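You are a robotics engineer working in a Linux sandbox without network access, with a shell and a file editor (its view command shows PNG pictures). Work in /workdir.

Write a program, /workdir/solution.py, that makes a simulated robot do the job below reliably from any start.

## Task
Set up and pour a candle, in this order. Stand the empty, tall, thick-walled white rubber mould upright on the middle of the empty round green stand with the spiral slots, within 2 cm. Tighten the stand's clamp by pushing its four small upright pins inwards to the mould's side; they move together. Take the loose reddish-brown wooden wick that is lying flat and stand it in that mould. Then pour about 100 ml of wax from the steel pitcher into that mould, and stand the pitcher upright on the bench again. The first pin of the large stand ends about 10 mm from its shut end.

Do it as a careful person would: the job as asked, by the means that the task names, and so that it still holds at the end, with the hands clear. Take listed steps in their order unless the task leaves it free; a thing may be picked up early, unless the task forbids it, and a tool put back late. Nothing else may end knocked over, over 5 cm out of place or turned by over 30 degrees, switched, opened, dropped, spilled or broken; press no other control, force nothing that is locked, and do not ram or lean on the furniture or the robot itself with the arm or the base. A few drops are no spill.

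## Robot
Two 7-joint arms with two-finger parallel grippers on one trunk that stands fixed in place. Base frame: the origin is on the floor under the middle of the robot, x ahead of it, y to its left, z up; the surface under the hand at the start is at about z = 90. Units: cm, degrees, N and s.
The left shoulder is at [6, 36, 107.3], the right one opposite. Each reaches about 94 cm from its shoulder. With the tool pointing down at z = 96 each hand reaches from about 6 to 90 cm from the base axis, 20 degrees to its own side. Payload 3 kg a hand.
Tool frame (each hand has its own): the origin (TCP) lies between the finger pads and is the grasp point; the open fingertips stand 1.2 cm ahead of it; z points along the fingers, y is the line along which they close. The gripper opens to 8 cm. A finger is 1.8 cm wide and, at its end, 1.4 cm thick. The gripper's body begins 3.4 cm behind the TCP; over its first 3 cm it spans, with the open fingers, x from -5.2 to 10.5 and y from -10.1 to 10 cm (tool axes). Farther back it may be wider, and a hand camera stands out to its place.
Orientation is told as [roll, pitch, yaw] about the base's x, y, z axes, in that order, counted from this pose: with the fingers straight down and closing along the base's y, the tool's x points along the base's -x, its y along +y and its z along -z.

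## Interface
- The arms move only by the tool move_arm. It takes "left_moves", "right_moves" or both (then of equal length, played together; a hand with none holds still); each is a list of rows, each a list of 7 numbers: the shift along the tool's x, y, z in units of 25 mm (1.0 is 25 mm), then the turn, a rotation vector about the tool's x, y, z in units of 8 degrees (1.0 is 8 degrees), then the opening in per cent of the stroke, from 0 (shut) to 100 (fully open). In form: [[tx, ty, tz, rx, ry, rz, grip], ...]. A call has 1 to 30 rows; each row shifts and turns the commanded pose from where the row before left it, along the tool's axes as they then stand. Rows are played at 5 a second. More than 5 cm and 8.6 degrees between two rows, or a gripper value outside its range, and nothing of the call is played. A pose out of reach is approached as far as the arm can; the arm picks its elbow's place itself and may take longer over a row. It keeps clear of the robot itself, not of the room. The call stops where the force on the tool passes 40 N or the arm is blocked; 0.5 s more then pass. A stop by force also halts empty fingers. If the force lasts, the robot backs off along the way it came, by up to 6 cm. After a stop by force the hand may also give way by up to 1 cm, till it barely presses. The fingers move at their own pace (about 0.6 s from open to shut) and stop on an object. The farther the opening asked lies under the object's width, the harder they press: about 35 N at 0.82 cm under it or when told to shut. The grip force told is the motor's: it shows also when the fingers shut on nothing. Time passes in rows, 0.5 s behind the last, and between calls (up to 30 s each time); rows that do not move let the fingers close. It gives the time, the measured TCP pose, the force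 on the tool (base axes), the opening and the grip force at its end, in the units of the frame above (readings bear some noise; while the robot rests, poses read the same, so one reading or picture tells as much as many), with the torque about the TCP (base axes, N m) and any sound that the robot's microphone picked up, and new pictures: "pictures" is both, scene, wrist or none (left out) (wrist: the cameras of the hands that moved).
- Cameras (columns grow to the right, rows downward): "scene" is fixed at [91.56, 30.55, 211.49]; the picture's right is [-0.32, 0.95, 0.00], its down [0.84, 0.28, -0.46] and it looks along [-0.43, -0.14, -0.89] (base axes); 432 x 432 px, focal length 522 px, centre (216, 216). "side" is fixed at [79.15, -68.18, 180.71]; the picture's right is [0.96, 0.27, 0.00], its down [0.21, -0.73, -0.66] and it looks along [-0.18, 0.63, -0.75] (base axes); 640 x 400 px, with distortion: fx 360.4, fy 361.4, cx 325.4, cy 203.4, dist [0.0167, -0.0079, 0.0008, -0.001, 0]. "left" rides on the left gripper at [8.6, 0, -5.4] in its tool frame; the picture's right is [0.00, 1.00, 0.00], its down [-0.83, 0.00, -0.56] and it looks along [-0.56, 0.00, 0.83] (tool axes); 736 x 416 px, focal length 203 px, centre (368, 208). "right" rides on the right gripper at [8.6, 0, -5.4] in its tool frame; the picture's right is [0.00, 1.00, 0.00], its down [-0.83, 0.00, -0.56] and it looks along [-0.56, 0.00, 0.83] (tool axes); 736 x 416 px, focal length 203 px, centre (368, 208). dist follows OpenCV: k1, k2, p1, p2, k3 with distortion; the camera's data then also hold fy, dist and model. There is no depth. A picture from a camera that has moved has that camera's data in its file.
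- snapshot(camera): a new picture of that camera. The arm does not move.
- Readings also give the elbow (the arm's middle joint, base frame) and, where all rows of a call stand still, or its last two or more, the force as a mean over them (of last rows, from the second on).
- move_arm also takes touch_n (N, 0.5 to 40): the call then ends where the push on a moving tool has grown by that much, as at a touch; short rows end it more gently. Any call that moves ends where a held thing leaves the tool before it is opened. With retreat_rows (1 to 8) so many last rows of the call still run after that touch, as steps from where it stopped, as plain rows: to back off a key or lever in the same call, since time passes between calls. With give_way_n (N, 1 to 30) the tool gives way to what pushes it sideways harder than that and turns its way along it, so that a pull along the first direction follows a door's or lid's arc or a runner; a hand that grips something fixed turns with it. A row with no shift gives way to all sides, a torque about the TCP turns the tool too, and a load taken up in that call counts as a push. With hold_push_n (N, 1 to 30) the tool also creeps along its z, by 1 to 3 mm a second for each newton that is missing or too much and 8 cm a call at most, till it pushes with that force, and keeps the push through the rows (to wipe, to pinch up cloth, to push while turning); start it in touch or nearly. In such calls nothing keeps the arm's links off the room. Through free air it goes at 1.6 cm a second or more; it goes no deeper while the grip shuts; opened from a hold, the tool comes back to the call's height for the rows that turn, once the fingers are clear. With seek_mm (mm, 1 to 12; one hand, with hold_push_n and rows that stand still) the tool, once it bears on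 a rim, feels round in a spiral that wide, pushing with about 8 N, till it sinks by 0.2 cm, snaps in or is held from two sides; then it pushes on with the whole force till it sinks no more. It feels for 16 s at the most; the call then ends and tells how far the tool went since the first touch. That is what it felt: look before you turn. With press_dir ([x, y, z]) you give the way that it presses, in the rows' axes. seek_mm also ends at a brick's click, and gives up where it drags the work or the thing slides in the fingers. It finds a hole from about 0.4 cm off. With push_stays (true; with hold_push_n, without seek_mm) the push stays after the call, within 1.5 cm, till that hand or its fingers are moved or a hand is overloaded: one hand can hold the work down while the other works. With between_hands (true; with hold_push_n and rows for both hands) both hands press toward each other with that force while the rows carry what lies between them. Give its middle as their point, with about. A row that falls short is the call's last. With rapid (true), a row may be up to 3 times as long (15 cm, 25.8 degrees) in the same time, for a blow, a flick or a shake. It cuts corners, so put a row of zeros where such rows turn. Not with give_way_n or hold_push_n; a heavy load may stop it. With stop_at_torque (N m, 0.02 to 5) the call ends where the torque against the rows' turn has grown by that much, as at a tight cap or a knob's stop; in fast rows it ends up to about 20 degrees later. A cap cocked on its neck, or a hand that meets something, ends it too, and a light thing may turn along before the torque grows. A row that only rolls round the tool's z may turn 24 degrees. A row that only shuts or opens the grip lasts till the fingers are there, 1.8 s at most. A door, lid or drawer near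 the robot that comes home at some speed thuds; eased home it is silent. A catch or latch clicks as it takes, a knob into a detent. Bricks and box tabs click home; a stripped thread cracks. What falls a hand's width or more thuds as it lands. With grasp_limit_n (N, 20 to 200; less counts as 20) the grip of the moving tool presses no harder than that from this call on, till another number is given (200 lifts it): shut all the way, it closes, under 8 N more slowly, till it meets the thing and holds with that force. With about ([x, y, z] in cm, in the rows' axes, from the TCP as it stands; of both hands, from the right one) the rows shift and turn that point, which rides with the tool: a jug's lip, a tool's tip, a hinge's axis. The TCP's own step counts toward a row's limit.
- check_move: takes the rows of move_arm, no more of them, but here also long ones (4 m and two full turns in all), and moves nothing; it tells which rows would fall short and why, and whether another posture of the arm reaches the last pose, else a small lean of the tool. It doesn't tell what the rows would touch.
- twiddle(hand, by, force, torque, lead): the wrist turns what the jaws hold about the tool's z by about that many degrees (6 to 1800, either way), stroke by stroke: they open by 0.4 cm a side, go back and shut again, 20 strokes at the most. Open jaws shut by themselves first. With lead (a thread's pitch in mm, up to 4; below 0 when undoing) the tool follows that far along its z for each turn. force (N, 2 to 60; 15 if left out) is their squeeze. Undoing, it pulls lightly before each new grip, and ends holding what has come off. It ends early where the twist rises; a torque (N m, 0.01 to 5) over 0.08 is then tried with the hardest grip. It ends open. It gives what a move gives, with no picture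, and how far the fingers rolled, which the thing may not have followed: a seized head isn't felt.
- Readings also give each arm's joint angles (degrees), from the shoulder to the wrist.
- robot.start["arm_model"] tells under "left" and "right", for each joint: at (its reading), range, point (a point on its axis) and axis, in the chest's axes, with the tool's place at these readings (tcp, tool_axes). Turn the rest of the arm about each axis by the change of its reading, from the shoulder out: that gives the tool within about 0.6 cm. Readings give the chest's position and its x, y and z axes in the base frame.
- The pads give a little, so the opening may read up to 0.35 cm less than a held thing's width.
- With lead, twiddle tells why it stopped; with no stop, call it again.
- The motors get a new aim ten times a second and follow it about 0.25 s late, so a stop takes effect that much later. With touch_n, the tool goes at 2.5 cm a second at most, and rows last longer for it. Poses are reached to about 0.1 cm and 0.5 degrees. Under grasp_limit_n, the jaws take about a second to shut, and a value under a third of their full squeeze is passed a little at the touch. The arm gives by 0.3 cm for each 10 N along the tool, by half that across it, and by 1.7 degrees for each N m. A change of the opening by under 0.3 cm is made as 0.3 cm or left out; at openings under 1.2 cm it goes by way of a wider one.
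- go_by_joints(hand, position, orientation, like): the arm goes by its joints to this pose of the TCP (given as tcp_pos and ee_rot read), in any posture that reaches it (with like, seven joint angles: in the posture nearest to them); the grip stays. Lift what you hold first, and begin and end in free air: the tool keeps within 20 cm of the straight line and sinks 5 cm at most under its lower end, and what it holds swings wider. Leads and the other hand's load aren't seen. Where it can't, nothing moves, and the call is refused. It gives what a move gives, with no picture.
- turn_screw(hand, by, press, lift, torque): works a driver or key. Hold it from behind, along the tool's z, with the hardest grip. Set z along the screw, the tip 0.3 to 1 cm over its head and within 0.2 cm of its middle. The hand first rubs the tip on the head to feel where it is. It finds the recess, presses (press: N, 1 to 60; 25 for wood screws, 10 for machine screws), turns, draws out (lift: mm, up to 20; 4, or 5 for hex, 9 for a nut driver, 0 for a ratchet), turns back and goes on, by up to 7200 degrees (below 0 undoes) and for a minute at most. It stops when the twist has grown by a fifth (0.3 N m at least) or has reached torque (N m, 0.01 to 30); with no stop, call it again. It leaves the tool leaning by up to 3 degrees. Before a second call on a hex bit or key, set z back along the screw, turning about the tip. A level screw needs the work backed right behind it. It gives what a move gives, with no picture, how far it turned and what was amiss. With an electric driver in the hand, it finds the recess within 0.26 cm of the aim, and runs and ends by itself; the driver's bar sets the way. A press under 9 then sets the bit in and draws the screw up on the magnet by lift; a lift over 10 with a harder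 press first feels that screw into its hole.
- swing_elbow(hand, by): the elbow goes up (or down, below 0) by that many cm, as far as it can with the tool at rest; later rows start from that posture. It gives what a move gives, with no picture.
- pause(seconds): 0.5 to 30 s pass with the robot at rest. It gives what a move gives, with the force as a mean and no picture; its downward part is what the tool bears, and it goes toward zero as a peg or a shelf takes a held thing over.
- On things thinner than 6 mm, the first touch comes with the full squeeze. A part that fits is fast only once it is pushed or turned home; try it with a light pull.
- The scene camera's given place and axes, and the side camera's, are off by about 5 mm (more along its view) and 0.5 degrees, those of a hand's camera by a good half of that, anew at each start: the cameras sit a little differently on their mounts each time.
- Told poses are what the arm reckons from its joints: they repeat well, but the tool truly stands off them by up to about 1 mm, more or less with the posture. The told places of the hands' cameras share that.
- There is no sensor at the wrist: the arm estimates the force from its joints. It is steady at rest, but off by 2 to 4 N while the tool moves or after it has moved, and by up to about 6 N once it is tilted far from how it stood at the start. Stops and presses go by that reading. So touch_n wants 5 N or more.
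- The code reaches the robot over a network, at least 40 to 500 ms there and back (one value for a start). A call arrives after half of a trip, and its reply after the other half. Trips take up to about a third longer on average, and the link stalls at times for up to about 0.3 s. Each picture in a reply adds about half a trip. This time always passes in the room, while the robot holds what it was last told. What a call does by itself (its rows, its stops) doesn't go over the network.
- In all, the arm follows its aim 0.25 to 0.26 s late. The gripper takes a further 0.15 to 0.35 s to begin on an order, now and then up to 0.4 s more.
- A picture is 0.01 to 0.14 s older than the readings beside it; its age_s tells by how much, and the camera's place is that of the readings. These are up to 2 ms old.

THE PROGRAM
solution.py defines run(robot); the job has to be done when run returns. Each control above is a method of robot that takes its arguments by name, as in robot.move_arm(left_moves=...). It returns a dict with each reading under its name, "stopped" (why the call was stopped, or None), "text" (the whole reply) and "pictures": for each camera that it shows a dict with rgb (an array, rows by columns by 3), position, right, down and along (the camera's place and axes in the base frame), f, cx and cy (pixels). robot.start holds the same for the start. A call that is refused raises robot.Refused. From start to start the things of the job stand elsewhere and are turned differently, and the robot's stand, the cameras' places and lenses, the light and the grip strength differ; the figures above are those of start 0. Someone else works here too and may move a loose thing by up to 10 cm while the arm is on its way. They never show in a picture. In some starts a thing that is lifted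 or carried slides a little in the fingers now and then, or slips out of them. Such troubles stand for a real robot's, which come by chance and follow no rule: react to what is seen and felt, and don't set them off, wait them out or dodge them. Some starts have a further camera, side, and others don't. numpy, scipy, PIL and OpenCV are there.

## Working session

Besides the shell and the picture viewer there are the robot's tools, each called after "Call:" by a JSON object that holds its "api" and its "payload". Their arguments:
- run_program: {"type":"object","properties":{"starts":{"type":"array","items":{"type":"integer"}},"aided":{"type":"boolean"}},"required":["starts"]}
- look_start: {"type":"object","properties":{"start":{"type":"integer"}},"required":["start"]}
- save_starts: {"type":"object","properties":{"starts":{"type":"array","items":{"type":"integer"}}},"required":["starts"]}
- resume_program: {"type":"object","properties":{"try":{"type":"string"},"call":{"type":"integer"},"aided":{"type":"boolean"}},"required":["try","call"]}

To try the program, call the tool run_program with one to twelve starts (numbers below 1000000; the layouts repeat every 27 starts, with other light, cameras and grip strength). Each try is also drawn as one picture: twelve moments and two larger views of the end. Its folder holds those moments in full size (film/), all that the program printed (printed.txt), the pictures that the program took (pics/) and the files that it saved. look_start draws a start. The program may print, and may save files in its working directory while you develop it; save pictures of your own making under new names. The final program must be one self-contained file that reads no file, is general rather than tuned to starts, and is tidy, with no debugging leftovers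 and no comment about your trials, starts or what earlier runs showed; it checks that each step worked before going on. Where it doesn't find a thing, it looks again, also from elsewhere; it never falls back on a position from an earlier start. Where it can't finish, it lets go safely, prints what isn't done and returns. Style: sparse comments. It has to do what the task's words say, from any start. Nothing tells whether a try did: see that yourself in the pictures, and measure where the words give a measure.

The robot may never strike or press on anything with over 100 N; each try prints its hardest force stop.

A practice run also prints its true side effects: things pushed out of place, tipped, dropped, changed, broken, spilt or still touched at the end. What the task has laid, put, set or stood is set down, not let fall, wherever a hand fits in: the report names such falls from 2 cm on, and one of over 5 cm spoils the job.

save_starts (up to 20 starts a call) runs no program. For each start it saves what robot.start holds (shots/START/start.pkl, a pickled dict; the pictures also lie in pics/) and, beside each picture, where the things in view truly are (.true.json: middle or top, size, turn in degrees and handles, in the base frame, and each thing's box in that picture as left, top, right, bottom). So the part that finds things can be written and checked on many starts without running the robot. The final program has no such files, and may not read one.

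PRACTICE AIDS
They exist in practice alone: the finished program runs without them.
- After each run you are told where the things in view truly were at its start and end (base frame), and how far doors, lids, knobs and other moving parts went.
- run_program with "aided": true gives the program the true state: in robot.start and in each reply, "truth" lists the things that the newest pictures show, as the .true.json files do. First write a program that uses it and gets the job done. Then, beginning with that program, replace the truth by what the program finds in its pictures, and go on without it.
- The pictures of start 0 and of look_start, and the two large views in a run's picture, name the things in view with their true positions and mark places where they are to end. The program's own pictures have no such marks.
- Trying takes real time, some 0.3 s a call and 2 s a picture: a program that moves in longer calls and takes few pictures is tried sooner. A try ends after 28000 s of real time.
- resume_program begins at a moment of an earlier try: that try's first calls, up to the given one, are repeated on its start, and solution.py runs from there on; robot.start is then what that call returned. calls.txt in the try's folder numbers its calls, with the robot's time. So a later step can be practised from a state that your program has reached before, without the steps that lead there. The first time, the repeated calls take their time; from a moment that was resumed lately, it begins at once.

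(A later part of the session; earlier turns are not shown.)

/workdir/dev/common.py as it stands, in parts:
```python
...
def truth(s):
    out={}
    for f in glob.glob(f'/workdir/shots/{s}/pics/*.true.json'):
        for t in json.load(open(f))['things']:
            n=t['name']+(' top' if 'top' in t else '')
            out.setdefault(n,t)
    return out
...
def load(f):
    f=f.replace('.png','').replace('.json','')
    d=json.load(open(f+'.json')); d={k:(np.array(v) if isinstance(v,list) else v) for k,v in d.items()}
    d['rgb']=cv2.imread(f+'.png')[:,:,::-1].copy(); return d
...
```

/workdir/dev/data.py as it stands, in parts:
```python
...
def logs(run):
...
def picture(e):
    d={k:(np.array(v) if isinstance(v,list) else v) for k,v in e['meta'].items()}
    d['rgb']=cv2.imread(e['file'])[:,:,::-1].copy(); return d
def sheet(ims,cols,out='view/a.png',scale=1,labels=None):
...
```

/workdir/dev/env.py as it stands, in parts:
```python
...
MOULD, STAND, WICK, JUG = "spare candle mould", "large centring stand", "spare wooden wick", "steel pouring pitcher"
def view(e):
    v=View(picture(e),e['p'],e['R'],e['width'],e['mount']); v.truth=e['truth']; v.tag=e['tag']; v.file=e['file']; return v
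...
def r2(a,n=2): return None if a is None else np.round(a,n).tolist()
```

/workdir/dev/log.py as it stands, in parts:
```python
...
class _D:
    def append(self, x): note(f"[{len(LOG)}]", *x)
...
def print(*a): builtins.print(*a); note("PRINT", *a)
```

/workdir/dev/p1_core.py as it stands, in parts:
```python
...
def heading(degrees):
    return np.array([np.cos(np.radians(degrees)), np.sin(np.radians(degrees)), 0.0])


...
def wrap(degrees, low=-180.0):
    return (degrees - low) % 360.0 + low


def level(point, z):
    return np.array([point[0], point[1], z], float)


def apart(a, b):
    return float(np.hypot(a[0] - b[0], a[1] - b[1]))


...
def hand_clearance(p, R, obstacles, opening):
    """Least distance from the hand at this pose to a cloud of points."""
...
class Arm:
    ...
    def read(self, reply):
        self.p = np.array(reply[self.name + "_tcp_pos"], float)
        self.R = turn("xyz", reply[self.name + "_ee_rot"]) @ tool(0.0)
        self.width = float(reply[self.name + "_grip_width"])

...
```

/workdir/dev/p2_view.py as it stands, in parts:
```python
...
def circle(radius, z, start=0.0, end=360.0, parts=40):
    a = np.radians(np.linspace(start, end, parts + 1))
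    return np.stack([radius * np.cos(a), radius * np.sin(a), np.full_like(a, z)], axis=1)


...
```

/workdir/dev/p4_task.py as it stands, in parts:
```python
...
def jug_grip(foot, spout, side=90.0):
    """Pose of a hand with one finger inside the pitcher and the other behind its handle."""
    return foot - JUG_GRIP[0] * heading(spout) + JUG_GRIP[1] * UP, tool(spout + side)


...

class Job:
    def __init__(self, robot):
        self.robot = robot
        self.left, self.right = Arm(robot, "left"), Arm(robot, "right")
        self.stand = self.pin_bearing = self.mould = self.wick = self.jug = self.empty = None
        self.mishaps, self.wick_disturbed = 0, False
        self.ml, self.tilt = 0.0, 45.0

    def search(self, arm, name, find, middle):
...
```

Call:
{"api": "run_program", "payload": {"starts": [23,24,25]}}

```text
start 23: the program ran to its end; ended at 189 s after 145 calls; force stops 0; side effects: none; picture: runs/023_start23/film.png
truly, at the start (base frame, cm): spare candle mould middle [62.3, -20.2, 93.5], turned 84.0 degrees; large centring stand top [60.0, 5.0, 91.5], turned -95.0 degrees; first pin of the large stand middle [60.0, -0.6, 91.9], slid to -0.5 (shut -0.6, open 1.9); spare wooden wick middle [50.0, -2.6, 90.4], turned 0.0 degrees; steel pouring pitcher middle [46.3, 22.5, 96.0], turned -44.0 degrees; bench casting area top [78.5, 5.0, 90.0], turned -90.0 degrees; vibrating plate middle [77.0, -51.0, 98.9], slid to 0.0 (shut -0.2, open 0.5); vibrator switch middle [67.5, -52.0, 92.9], turned to -0.0 degrees (shut 0.0, open 50.0); vibrating table middle [77.0, -51.0, 93.5], turned -90.0 degrees; vibration dial middle [67.7, -57.2, 93.4], turned to 0.0 degrees (shut 0.0, open 120.0); third pin of the large stand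 middle [60.0, 10.6, 91.9], slid to -0.5 (shut -0.6, open 1.9); fourth pin of the large stand middle [54.4, 5.0, 91.9], slid to -0.5 (shut -0.6, open 1.9); large stand spiral plate middle [60.0, 4.9, 91.2], turned to -14.0 degrees (shut -14.0, open 51.0); second pin of the large stand middle [65.6, 5.0, 91.9], slid to -0.5 (shut -0.6, open 1.9); large centring stand middle [60.0, 5.0, 90.4], turned -90.0 degrees; thank-you card middle [70.5, 32.5, 90.0], turned -96.0 degrees
truly, at the end (base frame, cm): spare candle mould middle [60.0, 5.3, 95.0], turned -162.0 degrees; large centring stand top [60.0, 5.3, 91.5], turned -70.0 degrees; first pin of the large stand middle [59.9, 0.6, 91.9], slid to 0.43 (shut -0.6, open 1.9); spare wooden wick middle [60.0, 5.4, 98.4], turned 0.0 degrees; steel pouring pitcher middle [50.6, 23.0, 96.0], turned -180.0 degrees; bench casting area top [78.5, 5.0, 90.0], turned -90.0 degrees; second pin of the large stand middle [64.7, 5.3, 91.9], slid to 0.43 (shut -0.6, open 1.9); fourth pin of the large stand middle [55.3, 5.4, 91.9], slid to 0.43 (shut -0.6, open 1.9); large stand spiral plate middle [60.1, 5.3, 91.2], turned to 11.9 degrees (shut -14.0, open 51.0); large centring stand middle [60.0, 5.3, 90.4], turned -91.0 degrees; flat disc casting middle [80.2, -5.9, 91.2], turned -90.0 degrees; large flat lid mould middle [80.2, -5.9, 90.7], turned -90.0 degrees; third pin of the large stand middle [60.0, 10.0, 91.9], slid to 0.43 (shut -0.6, open 1.9); flat pot lid middle [76.8, 5.5, 90.3], turned -90.0 degrees; ink pad middle [69.9, 45.5, 90.7], turned -90.0 degrees; thank-you card middle [70.5, 32.5, 90.0], turned -96.0 degrees
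truly, parts that move: first pin of the large stand slides from -6 (shut) to 19 (open) mm: -5 at the start, -5 to 4.3 on the way, 4.3 at the end; vibrating plate slides from -2 (shut) to 5 (open) mm: 0 at the start, 0 to 0 on the way, 0 at the end; vibrator switch turns from 0 (shut) to 50 (open) degrees: -0 at the start, -0 to -0 on the way, -0 at the end; vibration dial turns from 0 (shut) to 120 (open) degrees: 0 at the start, 0 to 0 on the way, 0 at the end; third pin of the large stand slides from -6 (shut) to 19 (open) mm: -5 at the start, -5 to 4.3 on the way, 4.3 at the end; fourth pin of the large stand slides from -6 (shut) to 19 (open) mm: -5 at the start, -5 to 4.3 on the way, 4.3 at the end; large stand spiral plate turns from -14 (shut) to 51 (open) degrees: -14 at the start, -14 to 12 on the way, 11.9 at the end; second pin of the large stand slides from -6 (shut) to 19 (open) mm: -5 at the start, -5 to 4.3 on the way, 4.3 at the end
Done; about 106 ml poured.

start 24: the program ran to its end; ended at 214 s after 152 calls; force stops 0; side effects: none; picture: runs/023_start24/film.png
truly, at the start (base frame, cm): spare candle mould middle [64.0, -17.0, 93.5], turned -90.0 degrees; large centring stand top [60.0, 5.0, 91.5], turned -95.0 degrees; spare wooden wick middle [50.0, -2.6, 90.4], turned 0.0 degrees; steel pouring pitcher middle [46.6, 24.2, 96.0], turned -32.0 degrees; bench casting area top [78.5, 5.0, 90.0], turned -90.0 degrees; third pin of the large stand middle [60.0, 10.6, 91.9], slid to -0.5 (shut -0.6, open 1.9); fourth pin of the large stand middle [54.4, 5.0, 91.9], slid to -0.5 (shut -0.6, open 1.9); large stand spiral plate middle [60.0, 4.9, 91.2], turned to -14.0 degrees (shut -14.0, open 51.0); large centring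 stand middle [60.0, 5.0, 90.4], turned -90.0 degrees; vibrating plate middle [77.0, -51.0, 98.9], slid to 0.0 (shut -0.2, open 0.5); vibrator switch middle [67.5, -52.0, 92.9], turned to -0.0 degrees (shut 0.0, open 50.0); small flat lid mould middle [77.3, 17.0, 90.5], turned -90.0 degrees; flat pot lid middle [76.8, 5.5, 90.3], turned -90.0 degrees; thank-you card middle [70.5, 32.5, 90.0], turned -96.0 degrees; small candle middle [83.8, 24.7, 93.3], turned 10.0 degrees; vibration dial middle [67.7, -57.2, 93.4], turned to 0.0 degrees (shut 0.0, open 120.0)
truly, at the end (base frame, cm): spare candle mould middle [60.1, 5.4, 95.0], turned 21.0 degrees; large centring stand top [60.1, 5.4, 91.5], turned -70.0 degrees; first pin of the large stand middle [60.0, 0.7, 91.9], slid to 0.41 (shut -0.6, open 1.9); spare wooden wick middle [60.2, 5.4, 98.4], turned 0.0 degrees; steel pouring pitcher middle [49.7, 24.2, 96.0], turned 179.0 degrees; bench casting area top [78.5, 5.0, 90.0], turned -90.0 degrees; second pin of the large stand middle [64.8, 5.4, 91.9], slid to 0.41 (shut -0.6, open 1.9); fourth pin of the large stand middle [55.4, 5.4, 91.9], slid to 0.41 (shut -0.6, open 1.9); large stand spiral plate middle [60.2, 5.4, 91.2], turned to 11.3 degrees (shut -14.0, open 51.0); large centring stand middle [60.1, 5.4, 90.4], turned -91.0 degrees; flat disc casting middle [80.2, -5.9, 91.2], turned -90.0 degrees; large flat lid mould middle [80.2, -5.9, 90.7], turned -90.0 degrees; third pin of the large stand middle [60.1, 10.1, 91.9], slid to 0.41 (shut -0.6, open 1.9); flat pot lid middle [76.8, 5.5, 90.3], turned -90.0 degrees; ink pad middle [69.9, 45.5, 90.7], turned -90.0 degrees; thank-you card middle [70.5, 32.5, 90.0], turned -96.0 degrees
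truly, parts that move: third pin of the large stand slides from -6 (shut) to 19 (open) mm: -5 at the start, -5 to 4.1 on the way, 4.1 at the end; fourth pin of the large stand slides from -6 (shut) to 19 (open) mm: -5 at the start, -5 to 4.1 on the way, 4.1 at the end; large stand spiral plate turns from -14 (shut) to 51 (open) degrees: -14 at the start, -14 to 11.3 on the way, 11.3 at the end; vibrating plate slides from -2 (shut) to 5 (open) mm: 0 at the start, 0 to 0 on the way, 0 at the end; vibrator switch turns from 0 (shut) to 50 (open) degrees: -0 at the start, -0 to -0 on the way, -0 at the end; vibration dial turns from 0 (shut) to 120 (open) degrees: 0 at the start, 0 to 0 on the way, 0 at the end; ink pad lid turns from 0 (shut) to 180 (open) degrees: 180 at the start, 180 to 180 on the way, 180 at the end; first pin of the large stand slides from -6 (shut) to 19 (open) mm: -5 at the start, -5 to 4.1 on the way, 4.1 at the end
Done; about 103 ml poured.

start 25: the program ran to its end; ended at 194 s after 152 calls; force stops 0; side effects: none; picture: runs/023_start25/film.png
truly, at the start (base frame, cm): spare candle mould middle [67.3, -21.7, 93.5], turned 92.0 degrees; large centring stand top [60.0, 5.0, 91.5], turned -95.0 degrees; spare wooden wick middle [50.0, -2.6, 90.4], turned 0.0 degrees; steel pouring pitcher middle [43.3, 16.2, 96.0], turned -5.0 degrees; bench casting area top [78.5, 5.0, 90.0], turned -90.0 degrees; fourth pin of the large stand middle [54.4, 5.0, 91.9], slid to -0.5 (shut -0.6, open 1.9); large stand spiral plate middle [60.0, 4.9, 91.2], turned to -14.0 degrees (shut -14.0, open 51.0); large centring stand middle [60.0, 5.0, 90.4], turned -90.0 degrees; vibrating plate middle [77.0, -51.0, 98.9], slid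 to 0.0 (shut -0.2, open 0.5)
truly, at the end (base frame, cm): spare candle mould middle [60.0, 5.2, 95.0], turned -154.0 degrees; large centring stand top [60.0, 5.2, 91.5], turned -68.0 degrees; first pin of the large stand middle [60.0, 0.5, 91.9], slid to 0.47 (shut -0.6, open 1.9); spare wooden wick middle [59.9, 5.1, 98.4], turned 0.0 degrees; steel pouring pitcher middle [51.2, 21.1, 96.0], turned -179.0 degrees; bench casting area top [78.5, 5.0, 90.0], turned -90.0 degrees; second pin of the large stand middle [64.7, 5.2, 91.9], slid to 0.47 (shut -0.6, open 1.9); fourth pin of the large stand middle [55.3, 5.2, 91.9], slid to 0.47 (shut -0.6, open 1.9); large stand spiral plate middle [60.1, 5.1, 91.2], turned to 13.0 degrees (shut -14.0, open 51.0); large centring stand middle [60.0, 5.2, 90.4], turned -90.0 degrees; flat disc casting middle [80.2, -5.9, 91.2], turned -90.0 degrees; large flat lid mould middle [80.2, -5.9, 90.7], turned -90.0 degrees; third pin of the large stand middle [60.0, 9.9, 91.9], slid to 0.47 (shut -0.6, open 1.9); flat pot lid middle [76.8, 5.5, 90.3], turned -90.0 degrees; ink pad middle [69.9, 45.5, 90.7], turned -90.0 degrees; thank-you card middle [70.5, 32.5, 90.0], turned -96.0 degrees
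truly, parts that move: fourth pin of the large stand slides from -6 (shut) to 19 (open) mm: -5 at the start, -5 to 4.7 on the way, 4.7 at the end; large stand spiral plate turns from -14 (shut) to 51 (open) degrees: -14 at the start, -14 to 13.1 on the way, 13 at the end; vibrating plate slides from -2 (shut) to 5 (open) mm: 0 at the start, 0 to 0 on the way, 0 at the end; third pin of the large stand slides from -6 (shut) to 19 (open) mm: -5 at the start, -5 to 4.7 on the way, 4.7 at the end; ink pad lid turns from 0 (shut) to 180 (open) degrees: 180 at the start, 180 to 180 on the way, 180 at the end; first pin of the large stand slides from -6 (shut) to 19 (open) mm: -5 at the start, -5 to 4.7 on the way, 4.7 at the end; second pin of the large stand slides from -6 (shut) to 19 (open) mm: -5 at the start, -5 to 4.7 on the way, 4.7 at the end; vibrator switch turns from 0 (shut) to 50 (open) degrees: -0 at the start, -0 to -0 on the way, -0 at the end
Done; about 106 ml poured.
```

```bash
cd /workdir; cp solution.py dev/final_v2.py; ls runs | tr '\n' ' '; echo; grep -il -E 'left the|leaves|slip|no longer in|lost' runs/*/printed.txt runs/*/calls.txt | head -30; grep -h -i -E 'again|stopped' runs/0[01]*/printed.txt runs/02[013]*/printed.txt | cut -c1-160 | sort | uniq -c | sort -rn | head -30
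```

```text
003_start0 004_start0 005_start0 006_start0 007_start0 008_start0 009_start0 010_start0 011_start0 012_start0 013_start0 014_start1 014_start2 014_start3 015_start2 015_start3 016_start2 017_start3 017_start4 017_start5 017_start6 017_start7 017_start8 018_start10 018_start11 018_start3 018_start5 018_start6 018_start7 018_start8 018_start9 019_start5 019_start7 020_start7 020_start8 020_start9 021_start12 021_start13 021_start14 021_start15 021_start16 021_start17 021_start18 021_start19 022_start20 022_start21 022_start22 023_start23 023_start24 023_start25 
runs/018_start8/printed.txt
      5 Trying again: the right hand met something on its way
      4 TROUBLE the right arm stopped short (out of reach)
      3 Trying again: the pitcher is not firmly in the hand
      1 stopped in row 6 (right hand): the force on the tool changed by as much as was asked; the commanded pose now lies on the row's line, as far along as the tool go
      1 dict_keys(['stopped', 'text', 'taken', 'truth', 'pictures'])
      1 TROUBLE the right arm stopped short (stopped in row 3 (right hand): the force on the tool passed its limit at 40 N (the readings are from after the stop); the c
      1 TROUBLE the right arm stopped short (stopped in row 17 (left hand): the force on the tool passed its limit at 40 N (the readings are from after the stop) (hand 
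      1 TROUBLE the right arm stopped short (stopped in row 16 (right hand): the force on the tool passed its limit at 40 N (the readings are from after the stop); the 
      1 TROUBLE the right arm stopped short (stopped in row 15 (right hand): the force on the tool passed its limit at 40 N (the readings are from after the stop) (hand
      1 TROUBLE the left arm stopped short (stopped in row 4 (left hand): the held thing left the tool; the commanded pose is now the measured one)
      1 TROUBLE the left arm stopped short (out of reach)
      1 Stopped, because it went wrong five times. Not done: setting the mould on the stand; tightening the clamp; standing the wick in the mould; pouring and putting t
      1 STOP stopped in row 6 (right hand): the force on the tool changed by as much as was asked; the commanded pose now lies on the row's line, as far along as the to
      1 STOP stopped in row 5 (left hand): the force on the tool passed its limit at 40 N (the readings are from after the stop); the commanded pose is now the measured
      1 STOP stopped in row 5 (left hand): the force on the tool changed by as much as was asked; the commanded pose now lies on the row's line, as far along as the too
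      1 STOP stopped in row 4 (left hand): the force on the tool changed by as much as was asked; the commanded pose now lies on the row's line, as far along as the too
      1 STOP stopped in row 3 (right hand): the force on the tool passed its limit at 40 N (the readings are from after the stop); the commanded pose is now the measure
      1 STOP stopped in row 11 (right hand): the force on the tool changed by as much as was asked; the commanded pose now lies on the row's line, as far along as the t
      1 <run_path>.Trouble: the right arm stopped short (out of reach)
      1 180 {'stopped': None, 'text': 'every row is in reach', 'every row is in reach': '', 'truth': [{'name': 'spare candle mould', 'centre': [50.0, 2.6, 95.1], 'size'
      1 0 {'stopped': None, 'text': 'right hand would fall short: row 2, 3 (row 2: the arm is stretched; short by 0.2 cm and 16.0 degrees; no clear posture reaches the 
      1 -90 {'stopped': None, 'text': 'every row is in reach', 'every row is in reach': '', 'truth': [{'name': 'spare candle mould', 'centre': [50.0, 2.6, 95.1], 'size'
      1 -70 {'stopped': None, 'text': 'every row is in reach', 'every row is in reach': '', 'truth': [{'name': 'spare candle mould', 'centre': [50.0, 2.6, 95.1], 'size'
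      1 -50 {'stopped': None, 'text': 'every row is in reach', 'every row is in reach': '', 'truth': [{'name': 'spare candle mould', 'centre': [50.0, 2.6, 95.1], 'size'
      1     raise Trouble(f"the {self.name} arm stopped short ({stopped or 'out of reach'})")
```

```bash
cd /workdir; ls runs/023_start23; head -30 runs/023_start23/calls.txt | cut -c1-200; cat dev/data.py
```

```text
calls.txt
film
film.png
pics
printed.txt
solution.py
1 0.1 s snapshot
2 0.3 s snapshot
3 2.7 s move_arm
4 2.8 s check_move
5 5.7 s move_arm
6 5.8 s snapshot
7 7.2 s move_arm
8 7.3 s snapshot
9 11.3 s move_arm
10 11.4 s snapshot
11 11.6 s check_move
12 15.4 s move_arm
13 15.5 s snapshot
14 20.1 s move_arm
15 20.1 s snapshot
16 23.9 s move_arm
17 24.0 s snapshot
18 25.3 s move_arm
19 26.1 s move_arm
20 27.2 s move_arm
21 27.3 s snapshot
22 30.6 s move_arm
23 30.6 s snapshot
24 31.9 s move_arm
25 32.0 s snapshot
26 33.9 s move_arm
27 34.0 s snapshot
28 35.3 s move_arm
29 36.7 s move_arm
30 36.7 s snapshot
import pickle,glob,json,numpy as np,cv2,os
def logs(run):
    L=pickle.load(open(run+'/log.pkl','rb')); idx={}
    fs=sorted(f for f in glob.glob(run+'/pics/*.json') if not f.endswith('.true.json') and ('left' in f or 'right' in f))
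    metas=[(f,json.load(open(f))) for f in fs]; k=0; out=[]
    for e in L:
        for j in range(k,len(metas)):
            f,m=metas[j]
            if e['arm'] in os.path.basename(f) and np.allclose(m['position'],e['told'],atol=1e-3) and abs(m.get('age_s',0)-(e['age'] or 0))<1e-6:
                e['file']=f[:-5]+'.png'; e['meta']=m; k=j+1; out.append(e); break
    return out
def picture(e):
    d={k:(np.array(v) if isinstance(v,list) else v) for k,v in e['meta'].items()}
    d['rgb']=cv2.imread(e['file'])[:,:,::-1].copy(); return d
def sheet(ims,cols,out='view/a.png',scale=1,labels=None):
    o=[]
    for i,im in enumerate(ims):
        im=np.ascontiguousarray(np.clip(im,0,255).astype(np.uint8)[:,:,::-1])
        if scale!=1: im=cv2.resize(im,None,fx=scale,fy=scale,interpolation=cv2.INTER_CUBIC if scale>1 else cv2.INTER_AREA)
        if labels: cv2.putText(im,str(labels[i]),(3,14),0,0.5,(0,0,255),1)
        o.append(im)
    H=max(i.shape[0] for i in o);W=max(i.shape[1] for i in o)
    o=[cv2.copyMakeBorder(i,0,H-i.shape[0],0,W-i.shape[1],0) for i in o]
    while len(o)%cols:o.append(np.zeros_like(o[0]))
    cv2.imwrite(out,np.vstack([np.hstack(o[i:i+cols]) for i in range(0,len(o),cols)]))
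def plot(x,ys,w=450,h=300,xt=1.0,yt=0.2):
    im=np.full((h,w,3),255,np.uint8); ys=np.array(ys,float); x=np.array(x,float)
    y0,y1=np.nanmin(ys),np.nanmax(ys); X=lambda x:(x-xa)/(xb-xa)*(w-40)+35; Y=lambda y:h-18-(y-y0)/(y1-y0+1e-9)*(h-25)
    xa,xb=x.min(),x.max()
    for t in np.arange(np.ceil(xa/xt)*xt,xb+1e-9,xt): cv2.line(im,(int(X(t)),0),(int(X(t)),h-18),(220,220,220)); cv2.putText(im,f'{t:g}',(int(X(t))-8,h-4),0,0.35,(0,0,0))
    for t in np.arange(np.ceil(y0/yt)*yt,y1,yt): cv2.line(im,(35,int(Y(t))),(w,int(Y(t))),(220,220,220)); cv2.putText(im,f'{t:.2g}',(0,int(Y(t))+3),0,0.35,(0,0,0))
    for i,y in enumerate(ys):
        c=cv2.cvtColor(np.uint8([[[i*150/len(ys),255,210]]]),cv2.COLOR_HSV2RGB)[0,0].tolist(); k=np.isfinite(y)
        cv2.polylines(im,[np.stack([X(x[k]),Y(y[k])],1).astype(np.int32)],False,c,1,cv2.LINE_AA)
    return im
```

```bash
cd /workdir; grep -i -n -E 'left the|slip' runs/*/printed.txt | cut -c1-260; cat runs/018_start8/printed.txt | cut -c1-220 | tail -15; grep -n -B3 -A3 -i 'left the' runs/*/calls.txt | head -40
```

```text
runs/018_start8/printed.txt:1:TROUBLE the left arm stopped short (stopped in row 4 (left hand): the held thing left the tool; the commanded pose is now the measured one)
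TROUBLE the left arm stopped short (stopped in row 4 (left hand): the held thing left the tool; the commanded pose is now the measured one)
```

```bash
cd /workdir; cat > /tmp/a.py <<'E'
exec(open('/workdir/dev/env.py').read())
L=logs('runs/022_start21')
ims=[];lab=[]
for i in (42,43,44,45,46,47):
    e=L[i-1] ; v=view(e); ims.append(v.picture['rgb']); lab.append(f"{i} {e['tag'][:30]} {r2(e['p'],0)}")
sheet(ims,2,labels=lab)
E
python3 /tmp/a.py
```

```text
(no output)
```

View /workdir/view/a.png

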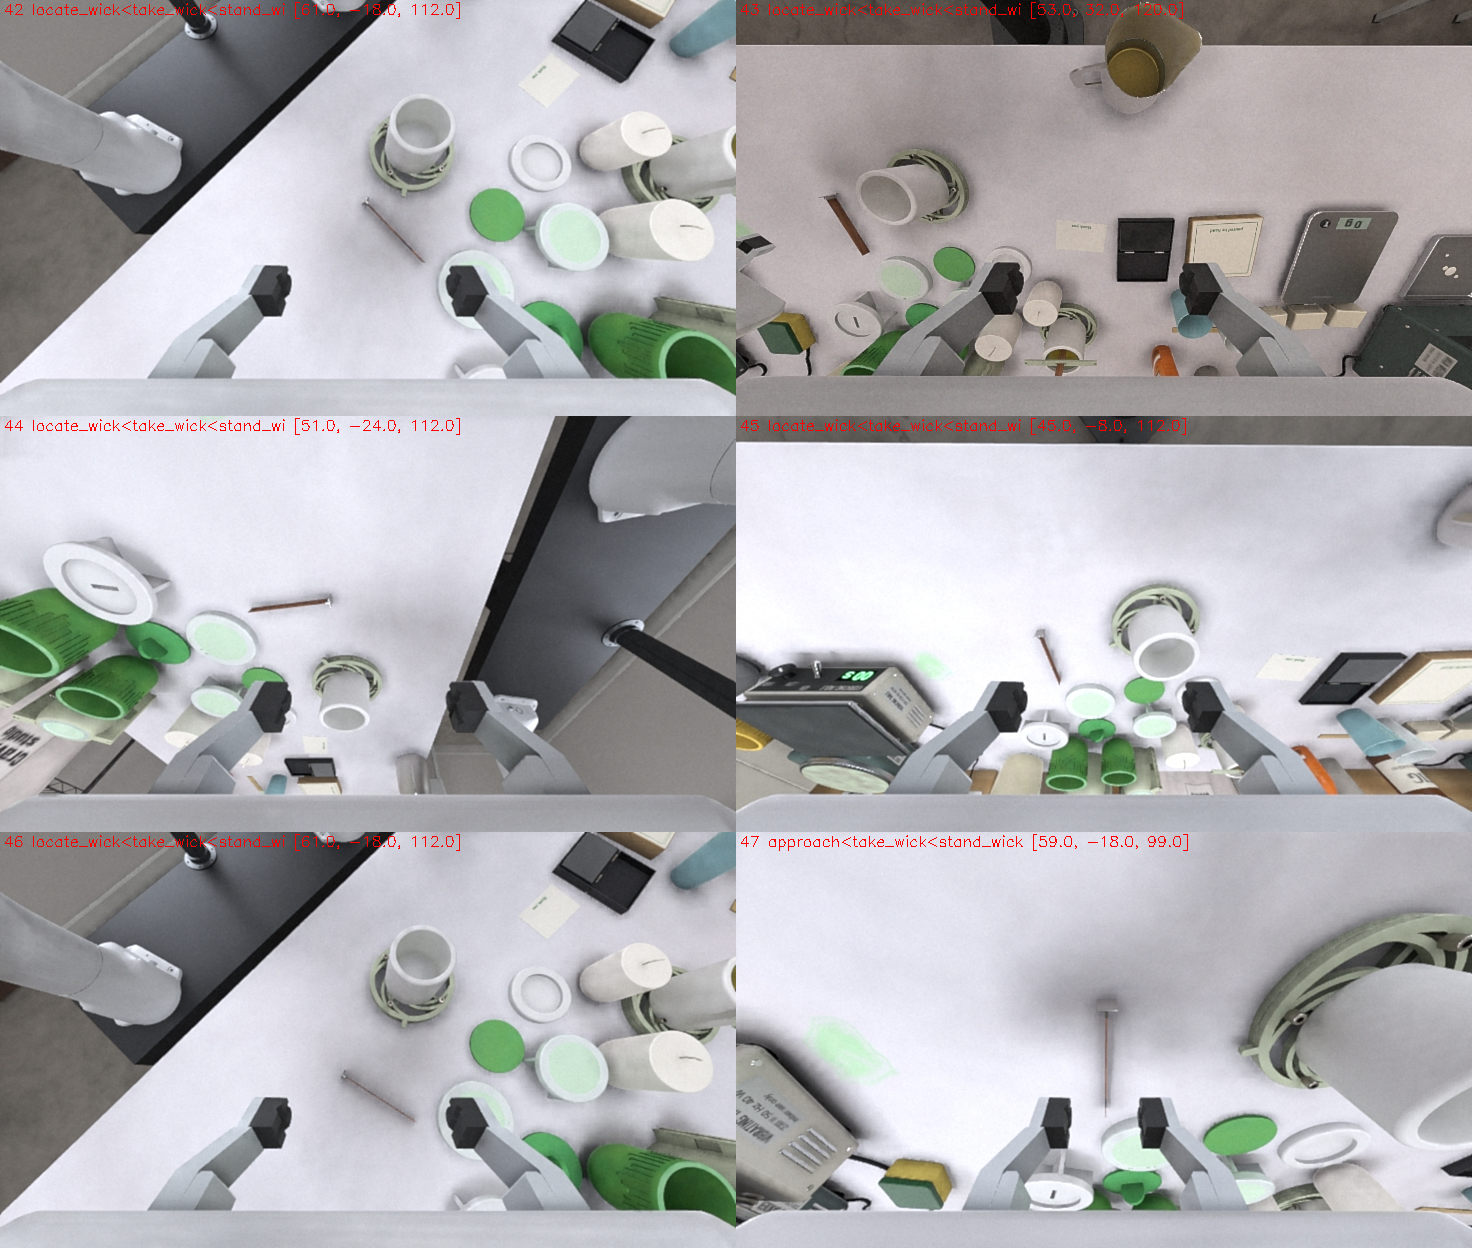

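```bash
cd /workdir; ls shots | head -3; ls shots/0 shots/0/pics; cat > /tmp/a.py <<'E'
exec(open('/workdir/dev/env.py').read())
src=open('/workdir/dev/p4_task.py').read(); exec(src[:src.index('class Job')])
import json
rng=np.random.default_rng(0)
tot=[];
for s in range(27):
    th={}
    for f in glob.glob(f'/workdir/shots/{s}/pics/*.true.json'):
        d=json.load(open(f)); d=d if isinstance(d,list) else d.get('things',d)
        for t in d: th[t['name']+(' top' if 'top' in t else '')]=t
    if JUG not in th or STAND+' top' not in th: print(s,'missing',list(th)[:3]); continue
    S=np.array(th[STAND+' top']['top']); J=np.array(th[JUG]['centre']); yaw=th[JUG]['yaw']
    cloud=np.concatenate([S+circle(4.3,z) for z in np.linspace(0,7,8)]+[S+circle(0.7,z) for z in np.linspace(0,13.3,12)])
    def room(foot,spout):
        side=90.0 if -235.0 < wrap(spout + 90.0, -250) < 88.0 else -90.0
        return hand_clearance(*jug_grip(level(foot,90),spout,side),cloud,6.8)
    r=[]
    for k in range(400):
        f=J+rng.uniform(4,10)*heading(rng.uniform(0,360))
        if apart(f,S)<12.5 or apart(f-8.4*heading(yaw),S)<5 or f[0]<36: continue
        r.append(room(f,yaw))
    r=np.array(r); tot.append((r<0.3).mean())
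    print(s,r2(S[:2],0),r2(J[:2]-S[:2],0),yaw,'room',round(room(J,yaw),1),'moved blocked',round((r<0.3).mean(),2))
print(np.mean(tot))
E
python3 /tmp/a.py
```

```text
0
1
10
shots/0:
pics
start.pkl

shots/0/pics:
000_left.json
000_left.png
000_left.true.json
000_right.json
000_right.png
000_right.true.json
000_scene.json
000_scene.png
000_scene.true.json
000_side.json
000_side.png
000_side.true.json
0 [50.0, 10.0] [-9.0, 35.0] -75.0 room 28.2 moved blocked 0.0
1 [55.0, 10.0] [-11.0, 28.0] -142.0 room 21.4 moved blocked 0.0
2 [55.0, 10.0] [-14.0, 20.0] -21.0 room 15.3 moved blocked 0.0
3 [60.0, 5.0] [-6.0, 18.0] 111.0 room 1.8 moved blocked 0.18
4 [50.0, 10.0] [-11.0, 33.0] 123.0 room 14.5 moved blocked 0.0
5 [55.0, 5.0] [-4.0, 38.0] 3.0 room 29.1 moved blocked 0.0
6 [50.0, 5.0] [-1.0, 18.0] 93.0 room 1.4 moved blocked 0.18
7 [55.0, 5.0] [-4.0, 42.0] -73.0 room 33.4 moved blocked 0.0
8 [60.0, 5.0] [-13.0, 30.0] 62.0 room 15.3 moved blocked 0.0
9 [55.0, 5.0] [-11.0, 27.0] 72.0 room 12.2 moved blocked 0.0
10 [55.0, 5.0] [-13.0, 22.0] -14.0 room 16.4 moved blocked 0.0
11 [55.0, 10.0] [-14.0, 17.0] -103.0 room 12.8 moved blocked 0.0
12 [55.0, 5.0] [-4.0, 24.0] 11.0 room 15.7 moved blocked 0.0
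13 [50.0, 10.0] [-6.0, 38.0] 7.0 room 29.5 moved blocked 0.0
14 [55.0, 0.0] [-15.0, 31.0] -5.0 room 24.5 moved blocked 0.0
15 [55.0, 5.0] [-15.0, 38.0] -158.0 room 32.0 moved blocked 0.0
16 [60.0, 5.0] [-15.0, 36.0] 25.0 room 29.6 moved blocked 0.0
17 [50.0, 0.0] [-9.0, 30.0] -162.0 room 22.7 moved blocked 0.0
18 [55.0, 10.0] [-10.0, 20.0] 118.0 room 4.5 moved blocked 0.11
19 [55.0, 0.0] [-12.0, 29.0] 177.0 room 20.0 moved blocked 0.0
20 [55.0, 5.0] [-8.0, 26.0] -91.0 room 18.5 moved blocked 0.0
21 [55.0, 0.0] [-17.0, 35.0] 100.0 room 18.5 moved blocked 0.0
22 [55.0, 0.0] [-16.0, 11.0] 100.0 room 4.1 moved blocked 0.12
23 [60.0, 5.0] [-14.0, 18.0] -44.0 room 14.3 moved blocked 0.0
24 [60.0, 5.0] [-13.0, 19.0] -32.0 room 14.8 moved blocked 0.0
25 [60.0, 5.0] [-17.0, 11.0] -5.0 room 11.4 moved blocked 0.0
26 [55.0, 0.0] [-15.0, 39.0] 71.0 room 24.0 moved blocked 0.0
0.021960032184093255
```

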